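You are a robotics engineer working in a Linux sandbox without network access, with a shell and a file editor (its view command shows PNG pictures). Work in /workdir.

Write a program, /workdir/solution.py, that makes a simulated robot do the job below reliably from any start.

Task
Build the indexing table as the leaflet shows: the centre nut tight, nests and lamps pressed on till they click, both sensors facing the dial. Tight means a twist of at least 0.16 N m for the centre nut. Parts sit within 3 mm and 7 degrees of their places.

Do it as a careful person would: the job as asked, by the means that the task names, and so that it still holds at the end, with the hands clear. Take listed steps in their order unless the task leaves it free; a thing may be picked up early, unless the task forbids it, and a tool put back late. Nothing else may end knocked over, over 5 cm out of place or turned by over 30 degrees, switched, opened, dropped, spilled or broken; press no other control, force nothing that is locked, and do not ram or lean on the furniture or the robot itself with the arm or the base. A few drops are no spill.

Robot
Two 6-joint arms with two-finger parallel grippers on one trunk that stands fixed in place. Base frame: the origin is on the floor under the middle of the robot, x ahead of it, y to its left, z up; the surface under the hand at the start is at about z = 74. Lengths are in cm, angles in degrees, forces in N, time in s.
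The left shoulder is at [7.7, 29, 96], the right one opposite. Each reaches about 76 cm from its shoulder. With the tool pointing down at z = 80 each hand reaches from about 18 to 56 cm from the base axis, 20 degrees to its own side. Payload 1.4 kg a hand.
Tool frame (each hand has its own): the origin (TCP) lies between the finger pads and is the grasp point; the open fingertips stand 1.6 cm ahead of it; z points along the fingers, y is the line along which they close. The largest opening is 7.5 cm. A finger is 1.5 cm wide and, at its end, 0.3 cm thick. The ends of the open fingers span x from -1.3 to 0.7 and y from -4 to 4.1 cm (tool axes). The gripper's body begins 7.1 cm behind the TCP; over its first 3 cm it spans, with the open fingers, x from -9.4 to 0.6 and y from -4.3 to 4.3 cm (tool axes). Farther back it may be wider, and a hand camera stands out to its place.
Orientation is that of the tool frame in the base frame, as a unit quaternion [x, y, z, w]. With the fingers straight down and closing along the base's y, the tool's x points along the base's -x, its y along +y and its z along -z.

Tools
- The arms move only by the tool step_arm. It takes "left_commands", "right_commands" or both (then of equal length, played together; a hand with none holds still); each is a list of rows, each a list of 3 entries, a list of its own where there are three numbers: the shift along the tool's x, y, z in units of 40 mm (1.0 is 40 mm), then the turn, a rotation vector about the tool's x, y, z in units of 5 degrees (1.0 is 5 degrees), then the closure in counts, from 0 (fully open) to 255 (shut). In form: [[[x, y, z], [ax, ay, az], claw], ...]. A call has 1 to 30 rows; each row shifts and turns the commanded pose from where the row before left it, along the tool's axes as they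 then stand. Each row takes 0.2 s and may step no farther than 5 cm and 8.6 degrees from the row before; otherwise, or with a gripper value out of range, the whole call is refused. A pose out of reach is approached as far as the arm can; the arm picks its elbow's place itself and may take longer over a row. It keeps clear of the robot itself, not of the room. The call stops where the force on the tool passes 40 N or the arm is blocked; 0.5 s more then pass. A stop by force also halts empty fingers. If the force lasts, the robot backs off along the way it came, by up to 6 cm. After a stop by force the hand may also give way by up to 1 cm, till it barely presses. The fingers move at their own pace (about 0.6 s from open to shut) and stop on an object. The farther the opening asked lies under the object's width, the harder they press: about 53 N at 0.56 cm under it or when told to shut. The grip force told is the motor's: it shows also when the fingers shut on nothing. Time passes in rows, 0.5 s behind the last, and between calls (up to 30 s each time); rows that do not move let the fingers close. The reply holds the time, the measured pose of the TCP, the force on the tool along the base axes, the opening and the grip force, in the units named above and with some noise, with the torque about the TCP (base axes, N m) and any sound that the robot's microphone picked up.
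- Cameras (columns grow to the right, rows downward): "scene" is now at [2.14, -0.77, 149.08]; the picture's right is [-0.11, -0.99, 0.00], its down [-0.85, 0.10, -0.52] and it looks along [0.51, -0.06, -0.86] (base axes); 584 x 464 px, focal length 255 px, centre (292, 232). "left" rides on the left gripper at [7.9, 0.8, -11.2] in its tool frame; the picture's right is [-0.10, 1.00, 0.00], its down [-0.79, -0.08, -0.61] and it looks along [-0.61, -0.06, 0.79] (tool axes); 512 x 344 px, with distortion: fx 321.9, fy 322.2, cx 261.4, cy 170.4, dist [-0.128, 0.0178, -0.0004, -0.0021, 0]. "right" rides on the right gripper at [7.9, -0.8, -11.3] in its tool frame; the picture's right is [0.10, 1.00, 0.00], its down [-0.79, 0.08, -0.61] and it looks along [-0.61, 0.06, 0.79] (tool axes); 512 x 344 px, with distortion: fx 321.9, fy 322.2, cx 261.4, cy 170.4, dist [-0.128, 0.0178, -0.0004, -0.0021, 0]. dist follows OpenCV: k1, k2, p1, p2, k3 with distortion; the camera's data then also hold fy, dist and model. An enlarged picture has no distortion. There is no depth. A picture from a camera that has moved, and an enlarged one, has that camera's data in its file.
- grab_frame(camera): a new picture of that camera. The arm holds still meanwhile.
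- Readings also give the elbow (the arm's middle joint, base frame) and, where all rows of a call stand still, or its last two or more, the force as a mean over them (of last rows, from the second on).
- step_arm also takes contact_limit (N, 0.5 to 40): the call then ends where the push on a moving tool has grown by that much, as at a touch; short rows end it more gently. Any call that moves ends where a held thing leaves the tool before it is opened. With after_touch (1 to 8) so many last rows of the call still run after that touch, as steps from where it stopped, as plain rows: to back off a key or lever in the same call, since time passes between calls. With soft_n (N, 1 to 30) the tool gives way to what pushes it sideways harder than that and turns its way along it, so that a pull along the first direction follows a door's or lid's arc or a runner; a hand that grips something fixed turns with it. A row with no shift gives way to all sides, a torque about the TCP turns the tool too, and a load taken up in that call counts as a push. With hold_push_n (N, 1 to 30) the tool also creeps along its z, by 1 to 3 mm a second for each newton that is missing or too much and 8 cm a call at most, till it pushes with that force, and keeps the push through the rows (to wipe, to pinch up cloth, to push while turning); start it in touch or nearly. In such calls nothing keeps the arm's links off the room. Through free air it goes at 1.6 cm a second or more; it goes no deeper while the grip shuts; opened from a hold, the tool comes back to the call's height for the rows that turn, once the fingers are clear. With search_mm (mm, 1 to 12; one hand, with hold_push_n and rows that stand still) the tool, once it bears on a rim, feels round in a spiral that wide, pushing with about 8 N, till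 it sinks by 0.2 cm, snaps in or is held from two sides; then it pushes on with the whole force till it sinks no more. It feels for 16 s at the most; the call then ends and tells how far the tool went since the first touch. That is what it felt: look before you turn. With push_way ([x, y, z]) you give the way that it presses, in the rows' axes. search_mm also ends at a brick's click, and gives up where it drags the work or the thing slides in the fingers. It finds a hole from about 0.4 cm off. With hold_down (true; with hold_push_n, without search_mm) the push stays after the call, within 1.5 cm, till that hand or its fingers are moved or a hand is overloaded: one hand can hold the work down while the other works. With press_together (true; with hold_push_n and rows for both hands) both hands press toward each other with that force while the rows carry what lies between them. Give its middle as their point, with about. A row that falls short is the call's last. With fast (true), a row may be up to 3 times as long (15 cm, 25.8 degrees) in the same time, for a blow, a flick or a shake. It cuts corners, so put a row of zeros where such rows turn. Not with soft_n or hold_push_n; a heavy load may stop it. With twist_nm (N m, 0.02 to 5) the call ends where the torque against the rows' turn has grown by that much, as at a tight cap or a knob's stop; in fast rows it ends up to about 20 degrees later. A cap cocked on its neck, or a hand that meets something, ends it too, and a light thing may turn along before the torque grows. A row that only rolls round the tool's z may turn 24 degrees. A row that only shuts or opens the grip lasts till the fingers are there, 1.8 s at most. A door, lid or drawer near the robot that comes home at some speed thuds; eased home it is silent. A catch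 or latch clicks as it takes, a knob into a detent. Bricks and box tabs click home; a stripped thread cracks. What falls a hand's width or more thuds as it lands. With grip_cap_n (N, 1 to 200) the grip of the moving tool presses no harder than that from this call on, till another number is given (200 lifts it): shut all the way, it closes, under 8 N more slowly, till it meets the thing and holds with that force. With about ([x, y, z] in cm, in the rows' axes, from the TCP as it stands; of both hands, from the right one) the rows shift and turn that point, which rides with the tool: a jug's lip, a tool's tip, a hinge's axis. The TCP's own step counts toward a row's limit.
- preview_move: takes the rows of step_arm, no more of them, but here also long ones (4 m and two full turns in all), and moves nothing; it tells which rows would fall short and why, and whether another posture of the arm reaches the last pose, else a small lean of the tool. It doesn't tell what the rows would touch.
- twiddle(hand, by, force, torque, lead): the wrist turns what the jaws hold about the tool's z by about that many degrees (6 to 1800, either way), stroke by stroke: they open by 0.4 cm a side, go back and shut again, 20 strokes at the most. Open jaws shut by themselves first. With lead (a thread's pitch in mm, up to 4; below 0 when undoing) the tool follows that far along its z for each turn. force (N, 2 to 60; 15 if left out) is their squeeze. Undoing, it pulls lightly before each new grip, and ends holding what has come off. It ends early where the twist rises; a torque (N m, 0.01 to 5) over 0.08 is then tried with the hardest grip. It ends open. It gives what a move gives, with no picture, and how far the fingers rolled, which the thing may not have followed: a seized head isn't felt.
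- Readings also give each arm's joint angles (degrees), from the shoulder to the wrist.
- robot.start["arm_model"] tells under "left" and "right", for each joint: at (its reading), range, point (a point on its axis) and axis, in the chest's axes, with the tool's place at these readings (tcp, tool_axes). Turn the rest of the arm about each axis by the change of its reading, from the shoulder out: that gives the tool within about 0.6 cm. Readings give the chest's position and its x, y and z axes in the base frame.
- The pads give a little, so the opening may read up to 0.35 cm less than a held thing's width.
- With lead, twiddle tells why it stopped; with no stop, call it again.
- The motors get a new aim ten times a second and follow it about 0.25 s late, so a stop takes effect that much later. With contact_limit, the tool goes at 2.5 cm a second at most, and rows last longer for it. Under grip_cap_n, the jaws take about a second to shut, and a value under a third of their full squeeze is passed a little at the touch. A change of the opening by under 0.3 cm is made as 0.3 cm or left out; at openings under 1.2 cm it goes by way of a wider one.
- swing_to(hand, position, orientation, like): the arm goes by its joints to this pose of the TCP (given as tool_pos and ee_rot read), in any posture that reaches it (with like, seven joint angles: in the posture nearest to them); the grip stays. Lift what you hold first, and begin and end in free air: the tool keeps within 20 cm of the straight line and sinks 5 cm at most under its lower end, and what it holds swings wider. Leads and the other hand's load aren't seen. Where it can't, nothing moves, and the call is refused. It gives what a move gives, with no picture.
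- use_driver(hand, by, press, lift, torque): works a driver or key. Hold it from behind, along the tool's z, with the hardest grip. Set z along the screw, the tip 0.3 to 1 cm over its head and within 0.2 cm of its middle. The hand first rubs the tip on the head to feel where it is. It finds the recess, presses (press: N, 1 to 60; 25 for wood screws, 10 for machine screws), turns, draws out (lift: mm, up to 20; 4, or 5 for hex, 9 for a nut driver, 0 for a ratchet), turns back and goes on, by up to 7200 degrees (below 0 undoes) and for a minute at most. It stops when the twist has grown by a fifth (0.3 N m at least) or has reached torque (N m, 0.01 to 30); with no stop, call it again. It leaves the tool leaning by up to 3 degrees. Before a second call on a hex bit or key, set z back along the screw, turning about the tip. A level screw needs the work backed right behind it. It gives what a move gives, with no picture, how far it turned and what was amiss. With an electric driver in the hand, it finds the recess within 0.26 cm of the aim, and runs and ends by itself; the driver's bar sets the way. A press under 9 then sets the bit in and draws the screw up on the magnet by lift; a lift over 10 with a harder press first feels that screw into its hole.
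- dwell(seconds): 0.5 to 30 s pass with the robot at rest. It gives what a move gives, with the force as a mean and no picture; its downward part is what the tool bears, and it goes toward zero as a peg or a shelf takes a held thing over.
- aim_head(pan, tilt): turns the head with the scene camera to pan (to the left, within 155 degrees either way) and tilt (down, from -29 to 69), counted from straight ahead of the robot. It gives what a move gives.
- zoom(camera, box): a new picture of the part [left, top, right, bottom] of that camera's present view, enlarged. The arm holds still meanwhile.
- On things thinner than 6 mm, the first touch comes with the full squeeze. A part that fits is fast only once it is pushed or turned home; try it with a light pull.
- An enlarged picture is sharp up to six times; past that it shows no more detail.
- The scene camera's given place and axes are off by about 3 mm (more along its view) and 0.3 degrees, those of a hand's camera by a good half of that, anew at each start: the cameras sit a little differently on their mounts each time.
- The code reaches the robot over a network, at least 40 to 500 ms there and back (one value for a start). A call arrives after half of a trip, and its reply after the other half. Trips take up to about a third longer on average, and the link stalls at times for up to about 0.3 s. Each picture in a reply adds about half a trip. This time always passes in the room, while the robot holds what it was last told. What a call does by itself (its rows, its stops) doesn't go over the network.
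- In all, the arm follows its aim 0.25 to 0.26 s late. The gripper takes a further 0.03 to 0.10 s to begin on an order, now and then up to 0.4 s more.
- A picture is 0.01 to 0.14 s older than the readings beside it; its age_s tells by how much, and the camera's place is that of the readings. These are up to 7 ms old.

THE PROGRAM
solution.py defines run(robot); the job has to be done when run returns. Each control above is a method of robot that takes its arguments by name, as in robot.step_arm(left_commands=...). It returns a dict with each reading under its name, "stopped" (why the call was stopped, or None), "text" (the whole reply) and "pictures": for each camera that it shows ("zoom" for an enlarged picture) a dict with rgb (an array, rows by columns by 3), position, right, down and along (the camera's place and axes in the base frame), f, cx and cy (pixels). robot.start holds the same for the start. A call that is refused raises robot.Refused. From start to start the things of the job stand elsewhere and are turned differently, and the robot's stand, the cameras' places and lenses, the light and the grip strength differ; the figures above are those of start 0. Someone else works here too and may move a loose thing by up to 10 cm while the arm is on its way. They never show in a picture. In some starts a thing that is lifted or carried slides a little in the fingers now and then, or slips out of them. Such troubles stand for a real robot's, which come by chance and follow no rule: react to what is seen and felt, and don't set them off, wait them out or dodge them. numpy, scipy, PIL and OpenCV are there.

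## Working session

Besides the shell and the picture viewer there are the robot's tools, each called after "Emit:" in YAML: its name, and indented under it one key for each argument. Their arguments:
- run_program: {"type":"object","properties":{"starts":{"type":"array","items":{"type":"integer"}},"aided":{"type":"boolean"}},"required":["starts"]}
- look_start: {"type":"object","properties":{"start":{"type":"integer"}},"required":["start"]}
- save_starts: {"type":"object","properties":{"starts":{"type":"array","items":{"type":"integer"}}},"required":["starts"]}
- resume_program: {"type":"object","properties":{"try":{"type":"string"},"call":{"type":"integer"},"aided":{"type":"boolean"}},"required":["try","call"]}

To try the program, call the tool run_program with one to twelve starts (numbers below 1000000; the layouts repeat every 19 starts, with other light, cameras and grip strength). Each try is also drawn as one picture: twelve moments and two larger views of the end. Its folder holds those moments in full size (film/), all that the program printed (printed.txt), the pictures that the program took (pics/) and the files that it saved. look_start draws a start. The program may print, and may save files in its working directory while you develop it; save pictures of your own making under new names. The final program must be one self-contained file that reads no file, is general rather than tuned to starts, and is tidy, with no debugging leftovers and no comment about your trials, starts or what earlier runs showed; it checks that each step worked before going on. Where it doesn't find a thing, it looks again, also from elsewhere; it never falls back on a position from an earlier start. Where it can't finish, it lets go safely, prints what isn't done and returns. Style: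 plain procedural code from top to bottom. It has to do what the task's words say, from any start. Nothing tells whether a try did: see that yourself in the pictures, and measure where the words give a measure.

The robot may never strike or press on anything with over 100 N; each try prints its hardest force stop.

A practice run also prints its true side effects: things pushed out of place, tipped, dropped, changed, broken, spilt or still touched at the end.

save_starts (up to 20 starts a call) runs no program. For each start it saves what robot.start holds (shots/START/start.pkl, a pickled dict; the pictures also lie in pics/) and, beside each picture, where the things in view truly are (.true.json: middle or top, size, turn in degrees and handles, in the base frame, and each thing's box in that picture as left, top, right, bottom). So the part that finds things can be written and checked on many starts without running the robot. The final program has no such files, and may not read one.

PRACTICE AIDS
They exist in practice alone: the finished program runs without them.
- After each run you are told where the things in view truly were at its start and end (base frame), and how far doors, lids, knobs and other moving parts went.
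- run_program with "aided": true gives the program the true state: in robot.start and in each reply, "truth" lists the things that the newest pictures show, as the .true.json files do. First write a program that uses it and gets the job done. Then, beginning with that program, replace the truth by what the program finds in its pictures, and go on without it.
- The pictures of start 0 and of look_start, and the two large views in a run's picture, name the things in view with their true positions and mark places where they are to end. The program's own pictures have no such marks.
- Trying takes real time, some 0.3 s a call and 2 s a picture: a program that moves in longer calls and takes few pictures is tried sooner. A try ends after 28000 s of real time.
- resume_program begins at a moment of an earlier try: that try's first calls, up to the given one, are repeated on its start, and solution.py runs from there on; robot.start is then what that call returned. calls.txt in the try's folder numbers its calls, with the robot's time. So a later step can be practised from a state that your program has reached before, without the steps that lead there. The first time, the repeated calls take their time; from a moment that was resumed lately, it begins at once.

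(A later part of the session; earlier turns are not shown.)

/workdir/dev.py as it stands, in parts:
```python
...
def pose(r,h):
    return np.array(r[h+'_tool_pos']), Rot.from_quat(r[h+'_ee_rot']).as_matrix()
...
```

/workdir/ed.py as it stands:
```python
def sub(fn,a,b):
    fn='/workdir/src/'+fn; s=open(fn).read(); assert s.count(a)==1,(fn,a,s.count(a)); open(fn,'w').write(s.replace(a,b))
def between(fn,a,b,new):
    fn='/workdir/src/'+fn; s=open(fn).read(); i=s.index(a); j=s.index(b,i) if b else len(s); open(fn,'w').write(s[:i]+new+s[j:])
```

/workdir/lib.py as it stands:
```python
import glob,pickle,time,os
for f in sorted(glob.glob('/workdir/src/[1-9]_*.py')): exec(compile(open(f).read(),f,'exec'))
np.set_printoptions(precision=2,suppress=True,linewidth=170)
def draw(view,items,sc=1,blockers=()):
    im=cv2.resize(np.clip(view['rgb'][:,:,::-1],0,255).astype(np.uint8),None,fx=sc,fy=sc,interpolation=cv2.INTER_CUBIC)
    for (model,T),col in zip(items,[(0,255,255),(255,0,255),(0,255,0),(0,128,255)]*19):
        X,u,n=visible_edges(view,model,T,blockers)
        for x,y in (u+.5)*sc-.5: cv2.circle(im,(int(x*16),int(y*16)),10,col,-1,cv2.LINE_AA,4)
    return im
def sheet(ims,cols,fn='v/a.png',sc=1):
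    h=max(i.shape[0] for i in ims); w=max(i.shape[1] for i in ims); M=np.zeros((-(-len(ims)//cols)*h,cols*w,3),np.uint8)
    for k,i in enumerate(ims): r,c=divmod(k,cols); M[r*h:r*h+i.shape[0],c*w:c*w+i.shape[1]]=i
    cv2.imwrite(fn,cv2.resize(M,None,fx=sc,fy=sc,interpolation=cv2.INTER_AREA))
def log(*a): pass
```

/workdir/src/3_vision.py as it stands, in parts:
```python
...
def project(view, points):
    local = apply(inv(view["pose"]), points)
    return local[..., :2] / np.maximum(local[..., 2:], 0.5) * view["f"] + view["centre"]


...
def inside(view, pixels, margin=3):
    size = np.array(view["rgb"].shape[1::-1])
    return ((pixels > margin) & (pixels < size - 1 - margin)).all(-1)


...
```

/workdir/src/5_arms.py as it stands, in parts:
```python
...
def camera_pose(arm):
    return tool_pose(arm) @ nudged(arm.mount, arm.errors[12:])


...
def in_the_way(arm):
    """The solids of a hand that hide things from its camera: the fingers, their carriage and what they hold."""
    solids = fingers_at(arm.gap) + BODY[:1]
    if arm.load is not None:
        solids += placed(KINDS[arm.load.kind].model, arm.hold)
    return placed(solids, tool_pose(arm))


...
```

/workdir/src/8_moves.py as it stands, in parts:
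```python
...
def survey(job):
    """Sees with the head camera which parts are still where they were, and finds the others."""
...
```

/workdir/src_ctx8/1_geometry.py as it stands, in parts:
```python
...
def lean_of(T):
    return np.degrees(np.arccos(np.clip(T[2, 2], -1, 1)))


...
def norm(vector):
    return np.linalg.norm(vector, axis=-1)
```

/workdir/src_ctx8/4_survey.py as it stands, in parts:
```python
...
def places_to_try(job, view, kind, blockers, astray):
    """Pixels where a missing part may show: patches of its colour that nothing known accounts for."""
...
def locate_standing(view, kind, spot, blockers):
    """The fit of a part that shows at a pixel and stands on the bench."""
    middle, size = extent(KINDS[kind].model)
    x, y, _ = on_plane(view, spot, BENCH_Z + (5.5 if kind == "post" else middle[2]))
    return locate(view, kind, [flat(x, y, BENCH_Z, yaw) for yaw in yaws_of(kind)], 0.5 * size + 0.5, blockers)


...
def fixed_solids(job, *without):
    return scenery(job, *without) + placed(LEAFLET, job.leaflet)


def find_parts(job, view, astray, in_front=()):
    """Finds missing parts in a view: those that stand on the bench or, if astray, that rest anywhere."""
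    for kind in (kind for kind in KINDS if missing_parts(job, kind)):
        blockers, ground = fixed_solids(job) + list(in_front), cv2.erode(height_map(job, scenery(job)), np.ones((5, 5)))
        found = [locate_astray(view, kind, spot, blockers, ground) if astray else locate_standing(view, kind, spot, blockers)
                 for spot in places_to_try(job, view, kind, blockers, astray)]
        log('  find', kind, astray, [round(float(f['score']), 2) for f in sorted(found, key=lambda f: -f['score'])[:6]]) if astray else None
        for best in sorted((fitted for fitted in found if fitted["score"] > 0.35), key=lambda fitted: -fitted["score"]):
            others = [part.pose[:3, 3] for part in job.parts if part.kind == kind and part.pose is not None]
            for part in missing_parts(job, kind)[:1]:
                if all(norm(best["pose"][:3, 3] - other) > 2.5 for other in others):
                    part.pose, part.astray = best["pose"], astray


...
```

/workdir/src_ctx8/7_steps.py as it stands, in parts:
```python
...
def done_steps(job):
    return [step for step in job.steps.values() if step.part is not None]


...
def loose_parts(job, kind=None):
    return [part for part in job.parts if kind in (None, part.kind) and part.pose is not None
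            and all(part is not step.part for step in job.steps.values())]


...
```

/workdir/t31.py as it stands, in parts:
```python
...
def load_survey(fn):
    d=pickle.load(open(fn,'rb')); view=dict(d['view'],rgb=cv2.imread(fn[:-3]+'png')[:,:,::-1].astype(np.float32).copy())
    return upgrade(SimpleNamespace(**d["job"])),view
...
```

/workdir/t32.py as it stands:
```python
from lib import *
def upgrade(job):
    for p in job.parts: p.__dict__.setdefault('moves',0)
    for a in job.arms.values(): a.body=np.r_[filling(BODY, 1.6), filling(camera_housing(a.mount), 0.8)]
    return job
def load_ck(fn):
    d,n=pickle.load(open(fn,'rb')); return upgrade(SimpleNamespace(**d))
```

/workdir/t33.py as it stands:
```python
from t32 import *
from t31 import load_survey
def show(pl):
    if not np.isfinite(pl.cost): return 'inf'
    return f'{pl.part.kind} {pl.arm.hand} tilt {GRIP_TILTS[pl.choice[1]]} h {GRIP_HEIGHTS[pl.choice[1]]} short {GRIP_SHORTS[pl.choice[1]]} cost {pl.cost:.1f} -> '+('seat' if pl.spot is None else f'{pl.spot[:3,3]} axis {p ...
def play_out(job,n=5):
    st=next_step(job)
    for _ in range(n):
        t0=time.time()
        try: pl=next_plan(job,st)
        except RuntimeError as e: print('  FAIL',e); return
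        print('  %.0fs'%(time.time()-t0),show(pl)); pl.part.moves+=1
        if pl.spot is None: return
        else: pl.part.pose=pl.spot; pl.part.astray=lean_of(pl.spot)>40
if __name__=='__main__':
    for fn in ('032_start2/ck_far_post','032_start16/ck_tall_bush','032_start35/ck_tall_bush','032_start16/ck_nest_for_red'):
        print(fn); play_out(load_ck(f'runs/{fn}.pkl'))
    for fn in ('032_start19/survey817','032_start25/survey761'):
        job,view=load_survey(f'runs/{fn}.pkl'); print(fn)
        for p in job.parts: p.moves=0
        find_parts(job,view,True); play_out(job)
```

```bash
cd /workdir && export OMP_NUM_THREADS=1 OPENBLAS_NUM_THREADS=1
python3 t4.py 0 1 2 3 4 5 6 7 8 9 > /tmp/p1.txt 2>&1 &
python3 t4.py 10 11 12 13 14 15 16 17 18 > /tmp/p2.txt 2>&1; wait; cat /tmp/p1.txt /tmp/p2.txt; ls runs/03[23]_start*/survey*.pkl | sed 's/runs\///' | tr '\n' ' '
```

```text
0 share 0.88 missing [] err 0.07 seat -0.24 recheck min 0.66 hidden 0 t 8
1 share 0.84 missing [] err 0.06 seat -0.20 recheck min 0.68 hidden 0 t 8
2 share 0.86 missing [] err 0.07 seat -0.25 recheck min 0.70 hidden 0 t 7
3 share 0.89 missing [] err 0.06 seat -0.20 recheck min 0.68 hidden 0 t 7
4 share 0.89 missing [] err 0.06 seat -0.27 recheck min 0.69 hidden 0 t 6
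5 share 0.84 missing [] err 0.07 seat -0.26 recheck min 0.71 hidden 0 t 7
6 share 0.89 missing [] err 0.07 seat -0.14 recheck min 0.72 hidden 0 t 7
7 share 0.91 missing [] err 0.06 seat -0.09 recheck min 0.64 hidden 0 t 6
8 share 0.88 missing [] err 0.08 seat -0.12 recheck min 0.66 hidden 1 t 7
9 share 0.90 missing [] err 0.07 seat -0.44 recheck min 0.66 hidden 0 t 9
10 share 0.80 missing [] err 0.07 seat -0.07 recheck min 0.69 hidden 0 t 8
11 share 0.85 missing [] err 0.06 seat -0.28 recheck min 0.65 hidden 0 t 7
12 share 0.78 missing [] err 0.07 seat -0.14 recheck min 0.69 hidden 0 t 6
13 share 0.88 missing [] err 0.06 seat -0.17 recheck min 0.67 hidden 0 t 6
14 share 0.88 missing [] err 0.06 seat -0.26 recheck min 0.72 hidden 0 t 11
15 share 0.88 missing [] err 0.06 seat -0.02 recheck min 0.62 hidden 0 t 7
16 share 0.86 missing [] err 0.09 seat -0.24 recheck min 0.68 hidden 0 t 9
17 share 0.83 missing [] err 0.08 seat -0.23 recheck min 0.66 hidden 0 t 10
18 share 0.87 missing [] err 0.07 seat -0.09 recheck min 0.66 hidden 0 t 7
032_start10/survey1087.pkl 032_start10/survey25.pkl 032_start10/survey557.pkl 032_start14/survey29.pkl 032_start14/survey71.pkl 032_start14/survey925.pkl 032_start16/survey25.pkl 032_start16/survey452.pkl 032_start16/survey601.pkl 032_start16/survey613.pkl 032_start16/survey625.pkl 032_start16/survey637.pkl 032_start16/survey649.pkl 032_start16/survey661.pkl 032_start19/survey25.pkl 032_start19/survey772.pkl 032_start19/survey774.pkl 032_start19/survey817.pkl 032_start19/survey819.pkl 032_start19/survey836.pkl 032_start19/survey838.pkl 032_start19/survey855.pkl 032_start19/survey857.pkl 032_start19/survey874.pkl 032_start19/survey876.pkl 032_start19/survey895.pkl 032_start19/survey897.pkl 032_start19/survey914.pkl 032_start19/survey916.pkl 032_start2/survey25.pkl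 032_start2/survey795.pkl 032_start2/survey833.pkl 032_start22/survey25.pkl 032_start22/survey820.pkl 032_start25/survey29.pkl 032_start25/survey487.pkl 032_start25/survey733.pkl 032_start25/survey761.pkl 032_start25/survey763.pkl 032_start25/survey782.pkl 032_start25/survey796.pkl 032_start25/survey810.pkl 032_start25/survey824.pkl 032_start27/survey25.pkl 032_start27/survey626.pkl 032_start27/survey850.pkl 032_start27/survey988.pkl 032_start30/survey1062.pkl 032_start30/survey25.pkl 032_start30/survey304.pkl 032_start30/survey320.pkl 032_start31/survey246.pkl 032_start31/survey274.pkl 032_start31/survey276.pkl 032_start31/survey29.pkl 032_start31/survey295.pkl 032_start31/survey297.pkl 032_start31/survey316.pkl 032_start31/survey318.pkl 032_start31/survey337.pkl 032_start31/survey339.pkl 032_start31/survey358.pkl 032_start31/survey360.pkl 032_start35/survey25.pkl 032_start35/survey601.pkl 032_start35/survey613.pkl 032_start35/survey625.pkl 032_start35/survey637.pkl 032_start35/survey649.pkl 032_start35/survey661.pkl 032_start36/survey25.pkl 032_start36/survey892.pkl 033_start16/survey25.pkl 033_start16/survey604.pkl 033_start16/survey616.pkl 033_start16/survey628.pkl 033_start16/survey640.pkl 033_start16/survey652.pkl 033_start16/survey664.pkl 033_start19/survey25.pkl 033_start19/survey710.pkl 033_start19/survey842.pkl 033_start2/survey1000.pkl 033_start2/survey1002.pkl 033_start2/survey1004.pkl 033_start2/survey1006.pkl 033_start2/survey1008.pkl 033_start2/survey1011.pkl 033_start2/survey1013.pkl 033_start2/survey1015.pkl 033_start2/survey1017.pkl 033_start2/survey1034.pkl 033_start2/survey1036.pkl 033_start2/survey1038.pkl 033_start2/survey1040.pkl 033_start2/survey1042.pkl 033_start2/survey1045.pkl 033_start2/survey1047.pkl 033_start2/survey1197.pkl 033_start2/survey1199.pkl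 033_start2/survey1201.pkl 033_start2/survey1203.pkl 033_start2/survey1205.pkl 033_start2/survey1208.pkl 033_start2/survey1210.pkl 033_start2/survey1212.pkl 033_start2/survey1214.pkl 033_start2/survey1231.pkl 033_start2/survey1233.pkl 033_start2/survey1235.pkl 033_start2/survey1237.pkl 033_start2/survey1239.pkl 033_start2/survey1242.pkl 033_start2/survey1244.pkl 033_start2/survey1246.pkl 033_start2/survey1248.pkl 033_start2/survey25.pkl 033_start2/survey911.pkl 033_start2/survey913.pkl 033_start2/survey915.pkl 033_start2/survey917.pkl 033_start2/survey919.pkl 033_start2/survey922.pkl 033_start2/survey924.pkl 033_start2/survey926.pkl 033_start2/survey928.pkl 033_start2/survey945.pkl 033_start2/survey947.pkl 033_start2/survey949.pkl 033_start2/survey951.pkl 033_start2/survey953.pkl 033_start2/survey956.pkl 033_start2/survey958.pkl 033_start2/survey960.pkl 033_start2/survey962.pkl 033_start2/survey975.pkl 033_start2/survey977.pkl 033_start2/survey979.pkl 033_start2/survey981.pkl 033_start2/survey983.pkl 033_start25/survey29.pkl 033_start25/survey943.pkl 033_start31/survey29.pkl 033_start31/survey758.pkl 033_start31/survey881.pkl 033_start35/survey25.pkl 033_start35/survey629.pkl 033_start35/survey641.pkl 033_start35/survey653.pkl 033_start35/survey665.pkl 033_start35/survey677.pkl 033_start35/survey689.pkl 033_start35/survey80.pkl 033_start39/survey1028.pkl 033_start39/survey1059.pkl 033_start39/survey1141.pkl 033_start39/survey1218.pkl 033_start39/survey1304.pkl 033_start39/survey1385.pkl 033_start39/survey271.pkl 033_start39/survey29.pkl 033_start39/survey355.pkl 033_start42/survey29.pkl 033_start43/survey29.pkl 033_start43/survey71.pkl 033_start43/survey807.pkl 033_start45/survey29.pkl 033_start45/survey888.pkl 033_start47/survey1048.pkl 033_start47/survey1050.pkl 033_start47/survey1067.pkl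 033_start47/survey1069.pkl 033_start47/survey1082.pkl 033_start47/survey1084.pkl 033_start47/survey1097.pkl 033_start47/survey1099.pkl 033_start47/survey1118.pkl 033_start47/survey1120.pkl 033_start47/survey1168.pkl 033_start47/survey1235.pkl 033_start47/survey1237.pkl 033_start47/survey1254.pkl 033_start47/survey1256.pkl 033_start47/survey25.pkl 033_start47/survey790.pkl 033_start51/survey29.pkl 033_start51/survey872.pkl 
```

```bash
cd /workdir && export OMP_NUM_THREADS=1 OPENBLAS_NUM_THREADS=1
cat > t40.py <<'E'
# replay the survey logic on saved head views
from t31 import *
from t33 import play_out
import lib
for fn in sys.argv[1:]:
    job,view=load_survey(fn)
    if view['rgb'].shape[1]==512: print(fn,'hand view'); continue
    job.head=view['pose']
    L=[]
    survey.__globals__.update(bench_pictures=lambda job:(None,view),keep_survey=lambda *a:None,log=lambda *a:L.append(' '.join(str(round(float(x),2)) if isinstance(x,(float,np.floating)) else str(x) for x in a)))
    for p in job.parts:
        if p.astray and all(p is not s.part for s in job.steps.values()): p.pose=None
    t0=time.time(); survey(job); print(fn,len(done_steps(job)),'%.0fs'%(time.time()-t0),' |'.join(L)[:900],[round(lean_of(p.pose)) for p in job.parts if p.astray and p.pose is not None],flush=True)
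E
python3 t40.py runs/032_start19/survey817.pkl runs/032_start25/survey761.pkl runs/032_start14/survey71.pkl runs/033_start47/survey1048.pkl runs/033_start47/survey1082.pkl runs/033_start47/survey790.pkl > /tmp/p1.txt 2>&1 &
python3 t40.py runs/033_start39/survey1028.pkl runs/033_start39/survey355.pkl runs/033_start2/survey911.pkl runs/033_start19/survey710.pkl runs/033_start31/survey758.pkl runs/033_start43/survey71.pkl runs/032_start30/survey304.pkl > /tmp/p2.txt 2>&1; wait; cat /tmp/p1.txt /tmp/p2.txt
```

```text
runs/032_start19/survey817.pkl 15 33s   still far post 0.82 85 |  still red workpiece 0.93 86 |  still yellow workpiece 0.99 86 |  still green workpiece 0.94 86 |  still blue workpiece 0.97 86 |  missing ['post'] |  find post True [0.85, 0.85, 0.2, 0.08, 0.05, -0.04] |SURVEY [('post', array([45.05, 20.89, 75.45]), True)] [90]
runs/032_start25/survey761.pkl 15 33s   still far post 0.86 102 |  still red workpiece 0.95 86 |  still yellow workpiece 1.0 86 |  still green workpiece 0.97 86 |  still blue workpiece 0.97 86 |  missing ['post'] |  find post True [0.68, 0.68, 0.05, 0.01, -0.01, -0.05] |SURVEY [('post', array([46.96, 11.84, 75.45]), True)] [90]
runs/032_start14/survey71.pkl 0 2s   missing [] |SURVEY [] []
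runs/033_start47/survey1048.pkl 17 38s   still far sensor 0.82 159 |  still red workpiece 0.98 86 |  still yellow workpiece 0.99 86 |  still green workpiece 0.53 86 |  still blue workpiece 0.99 86 |  missing ['green workpiece', 'post', 'sensor'] |  find post True [0.29, 0.05, 0.02, -0.01, -0.07, -0.08] |  find sensor True [0.86, 0.15, 0.13, 0.06, 0.0] |  find green workpiece True [0.86, 0.42, 0.23, 0.02] |SURVEY [('green workpiece', array([50.18, -2.56, 84.28]), True), ('post', None, True), ('sensor', array([49.94,  5.99, 78.88]), True)] [28, 88]
runs/033_start47/survey1082.pkl 17 38s   still far sensor 0.82 159 |  still red workpiece 0.97 86 |  still yellow workpiece 0.99 86 |  still green workpiece 0.47 86 |  still blue workpiece 0.99 86 |  missing ['green workpiece', 'post', 'sensor'] |  find post True [0.29, 0.05, 0.01, -0.06, -0.06, -0.08] |  find sensor True [0.84, 0.17, 0.12, 0.08, -0.02] |  find green workpiece True [0.86, 0.4, 0.2, -0.01] |SURVEY [('green workpiece', array([50.19, -2.57, 84.28]), True), ('post', None, True), ('sensor', array([49.94,  6.  , 78.88]), True)] [28, 88]
runs/033_start47/survey790.pkl 14 31s   still red workpiece 0.98 86 |  still yellow workpiece 1.0 86 |  still green workpiece 0.97 86 |  still blue workpiece 0.95 86 |  missing ['post'] |  find post True [0.8, 0.79, -0.03, -0.05, -0.1, -0.12] |SURVEY [('post', array([50.01, 21.36, 75.44]), True)] [90]
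runs/033_start39/survey1028.pkl 17 0s   still far sensor 0.89 158 |  still left post 0.91 169 |  still red workpiece 0.98 86 |  still yellow workpiece 0.98 86 |  still green workpiece 0.98 86 |  still blue workpiece 0.94 86 |  missing [] |SURVEY [] []
runs/033_start39/survey355.pkl 4 1s   missing [] |SURVEY [] []
runs/033_start2/survey911.pkl 16 37s   still far sensor 0.89 157 |  still red workpiece 0.99 86 |  still yellow workpiece 1.0 86 |  still green workpiece 0.94 86 |  still blue workpiece 0.98 86 |  missing ['post', 'sensor'] |  find post True [0.16, -0.02, -0.04, -0.08, -0.09, -0.13] |  find sensor True [0.83, 0.19, 0.11, 0.09, 0.04] |SURVEY [('post', None, True), ('sensor', array([55.  ,  8.21, 78.94]), True)] [91]
runs/033_start19/survey710.pkl 15 32s   still far post 0.85 84 |  still red workpiece 0.94 86 |  still yellow workpiece 0.99 86 |  still green workpiece 0.95 86 |  still blue workpiece 0.98 86 |  missing ['post'] |  find post True [0.64, 0.64, 0.09, -0.01, -0.01, -0.06] |SURVEY [('post', array([55.79, 16.43, 75.5 ]), True)] [90]
runs/033_start31/survey758.pkl 17 0s   still far sensor 0.84 146 |  still left post 0.89 176 |  still red workpiece 0.98 86 |  still yellow workpiece 0.98 86 |  still green workpiece 0.97 86 |  still blue workpiece 0.94 86 |  missing [] |SURVEY [] []
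runs/033_start43/survey71.pkl 0 2s   missing [] |SURVEY [] []
runs/032_start30/survey304.pkl 5 1s   missing ['nut'] |SURVEY [('nut', array([46.26,  1.99, 83.65]), True)] [0]
```

```bash
cd /workdir && export OMP_NUM_THREADS=1 OPENBLAS_NUM_THREADS=1
cat > t41.py <<'E'
# how well are known loose parts re-found in saved hand views?
from t31 import *
for fn in sys.argv[1:]:
    job,view=load_survey(fn)
    if view['rgb'].shape[1]!=512: continue
    arm=min(job.arms.values(),key=lambda a:norm(camera_pose(a)[:3,3]-view['pose'][:3,3])); front=in_the_way(arm); out=[]
    for p in loose_parts(job):
        u=project(view,p.pose[:3,3])
        if not inside(view,u,10): continue
        T=p.pose; p.pose=None; blockers=fixed_solids(job)+front
        F=sorted([locate_standing(view,p.kind,s,blockers) for s in places_to_try(job,view,p.kind,blockers,False)],key=lambda f:-f['score'])
        out.append((p.kind,[(round(float(f['score']),2),round(float(norm(f['pose'][:3,3]-T[:3,3])),1)) for f in F[:2]])); p.pose=T
    print(fn,out,flush=True)
E
python3 t41.py runs/032_start31/survey27[46].pkl runs/032_start31/survey29[57].pkl runs/032_start19/survey77[24].pkl  runs/032_start19/survey819.pkl runs/033_start2/survey91[3579].pkl runs/033_start2/survey92[2468].pkl runs/033_start47/survey1050.pkl runs/032_start25/survey763.pkl
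```

```text
runs/032_start31/survey276.pkl [('nut', []), ('nest', [(0.83, 0.4)]), ('nest', [(1.16, 0.5)]), ('nest', [(0.99, 0.5)]), ('nest', []), ('blue workpiece', []), ('green workpiece', []), ('green lamp', [(0.85, 0.3)]), ('red lamp', [(0.78, 0.5)])]
runs/032_start31/survey297.pkl [('nut', []), ('nest', [(1.0, 0.3)]), ('nest', [(1.09, 0.2)]), ('nest', [(1.11, 0.4)]), ('nest', []), ('blue workpiece', []), ('green workpiece', []), ('green lamp', [(0.89, 0.2)]), ('red lamp', [])]
runs/032_start19/survey774.pkl [('post', [(-0.37, 24.9), (-0.44, 30.7)]), ('post', [(0.62, 0.3), (-0.37, 17.2)]), ('green lamp', [])]
runs/032_start19/survey819.pkl [('post', [(-0.08, 2.3)]), ('green lamp', [])]
runs/033_start2/survey913.pkl [('post', []), ('green lamp', [])]
runs/033_start2/survey915.pkl [('green lamp', [(0.76, 0.0)]), ('red lamp', [])]
runs/033_start2/survey917.pkl [('post', []), ('green lamp', [(0.88, 0.5)])]
runs/033_start2/survey919.pkl []
runs/033_start2/survey922.pkl [('post', [])]
runs/033_start2/survey924.pkl [('post', [])]
runs/033_start2/survey926.pkl [('post', []), ('green lamp', [(0.88, 0.1)])]
runs/033_start2/survey928.pkl [('green lamp', [(0.91, 0.3), (0.91, 0.3)])]
runs/033_start47/survey1050.pkl [('post', [(0.15, 4.4), (-0.25, 10.2)]), ('sensor', [])]
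runs/032_start25/survey763.pkl [('sensor', [(0.87, 0.2)]), ('green lamp', [(0.97, 0.2)]), ('red lamp', [])]
```

```bash
cd /workdir && python3 - <<'E'
from ed import *
sub('4_survey.py','if fitted["score"] > 0.35), key','if fitted["score"] > 0.5), key')
E
python3 build.py xf.py && python3 -c "import ast;ast.parse(open('solution.py').read())" && cat rep.sh
```

```text
#!/bin/bash
# rep.sh <run> : short report
for d in $(ls -d runs/$1_start* | sort -t t -k3 -n); do echo "== $(basename $d) $(grep -h END $d/log.txt | cut -c1-40)"; grep -hE "DROP|REPLAN|TROUBLE|FAILED|CRASH|SLID|SURVEY \[\(|lean [1-9]|, 90\)|short 0.[1-9]|short 1" $d/log.txt | sed 's/array//g; s/  */ /g' | cut -c1-${2:-150} | head -${3:-14}; done
```

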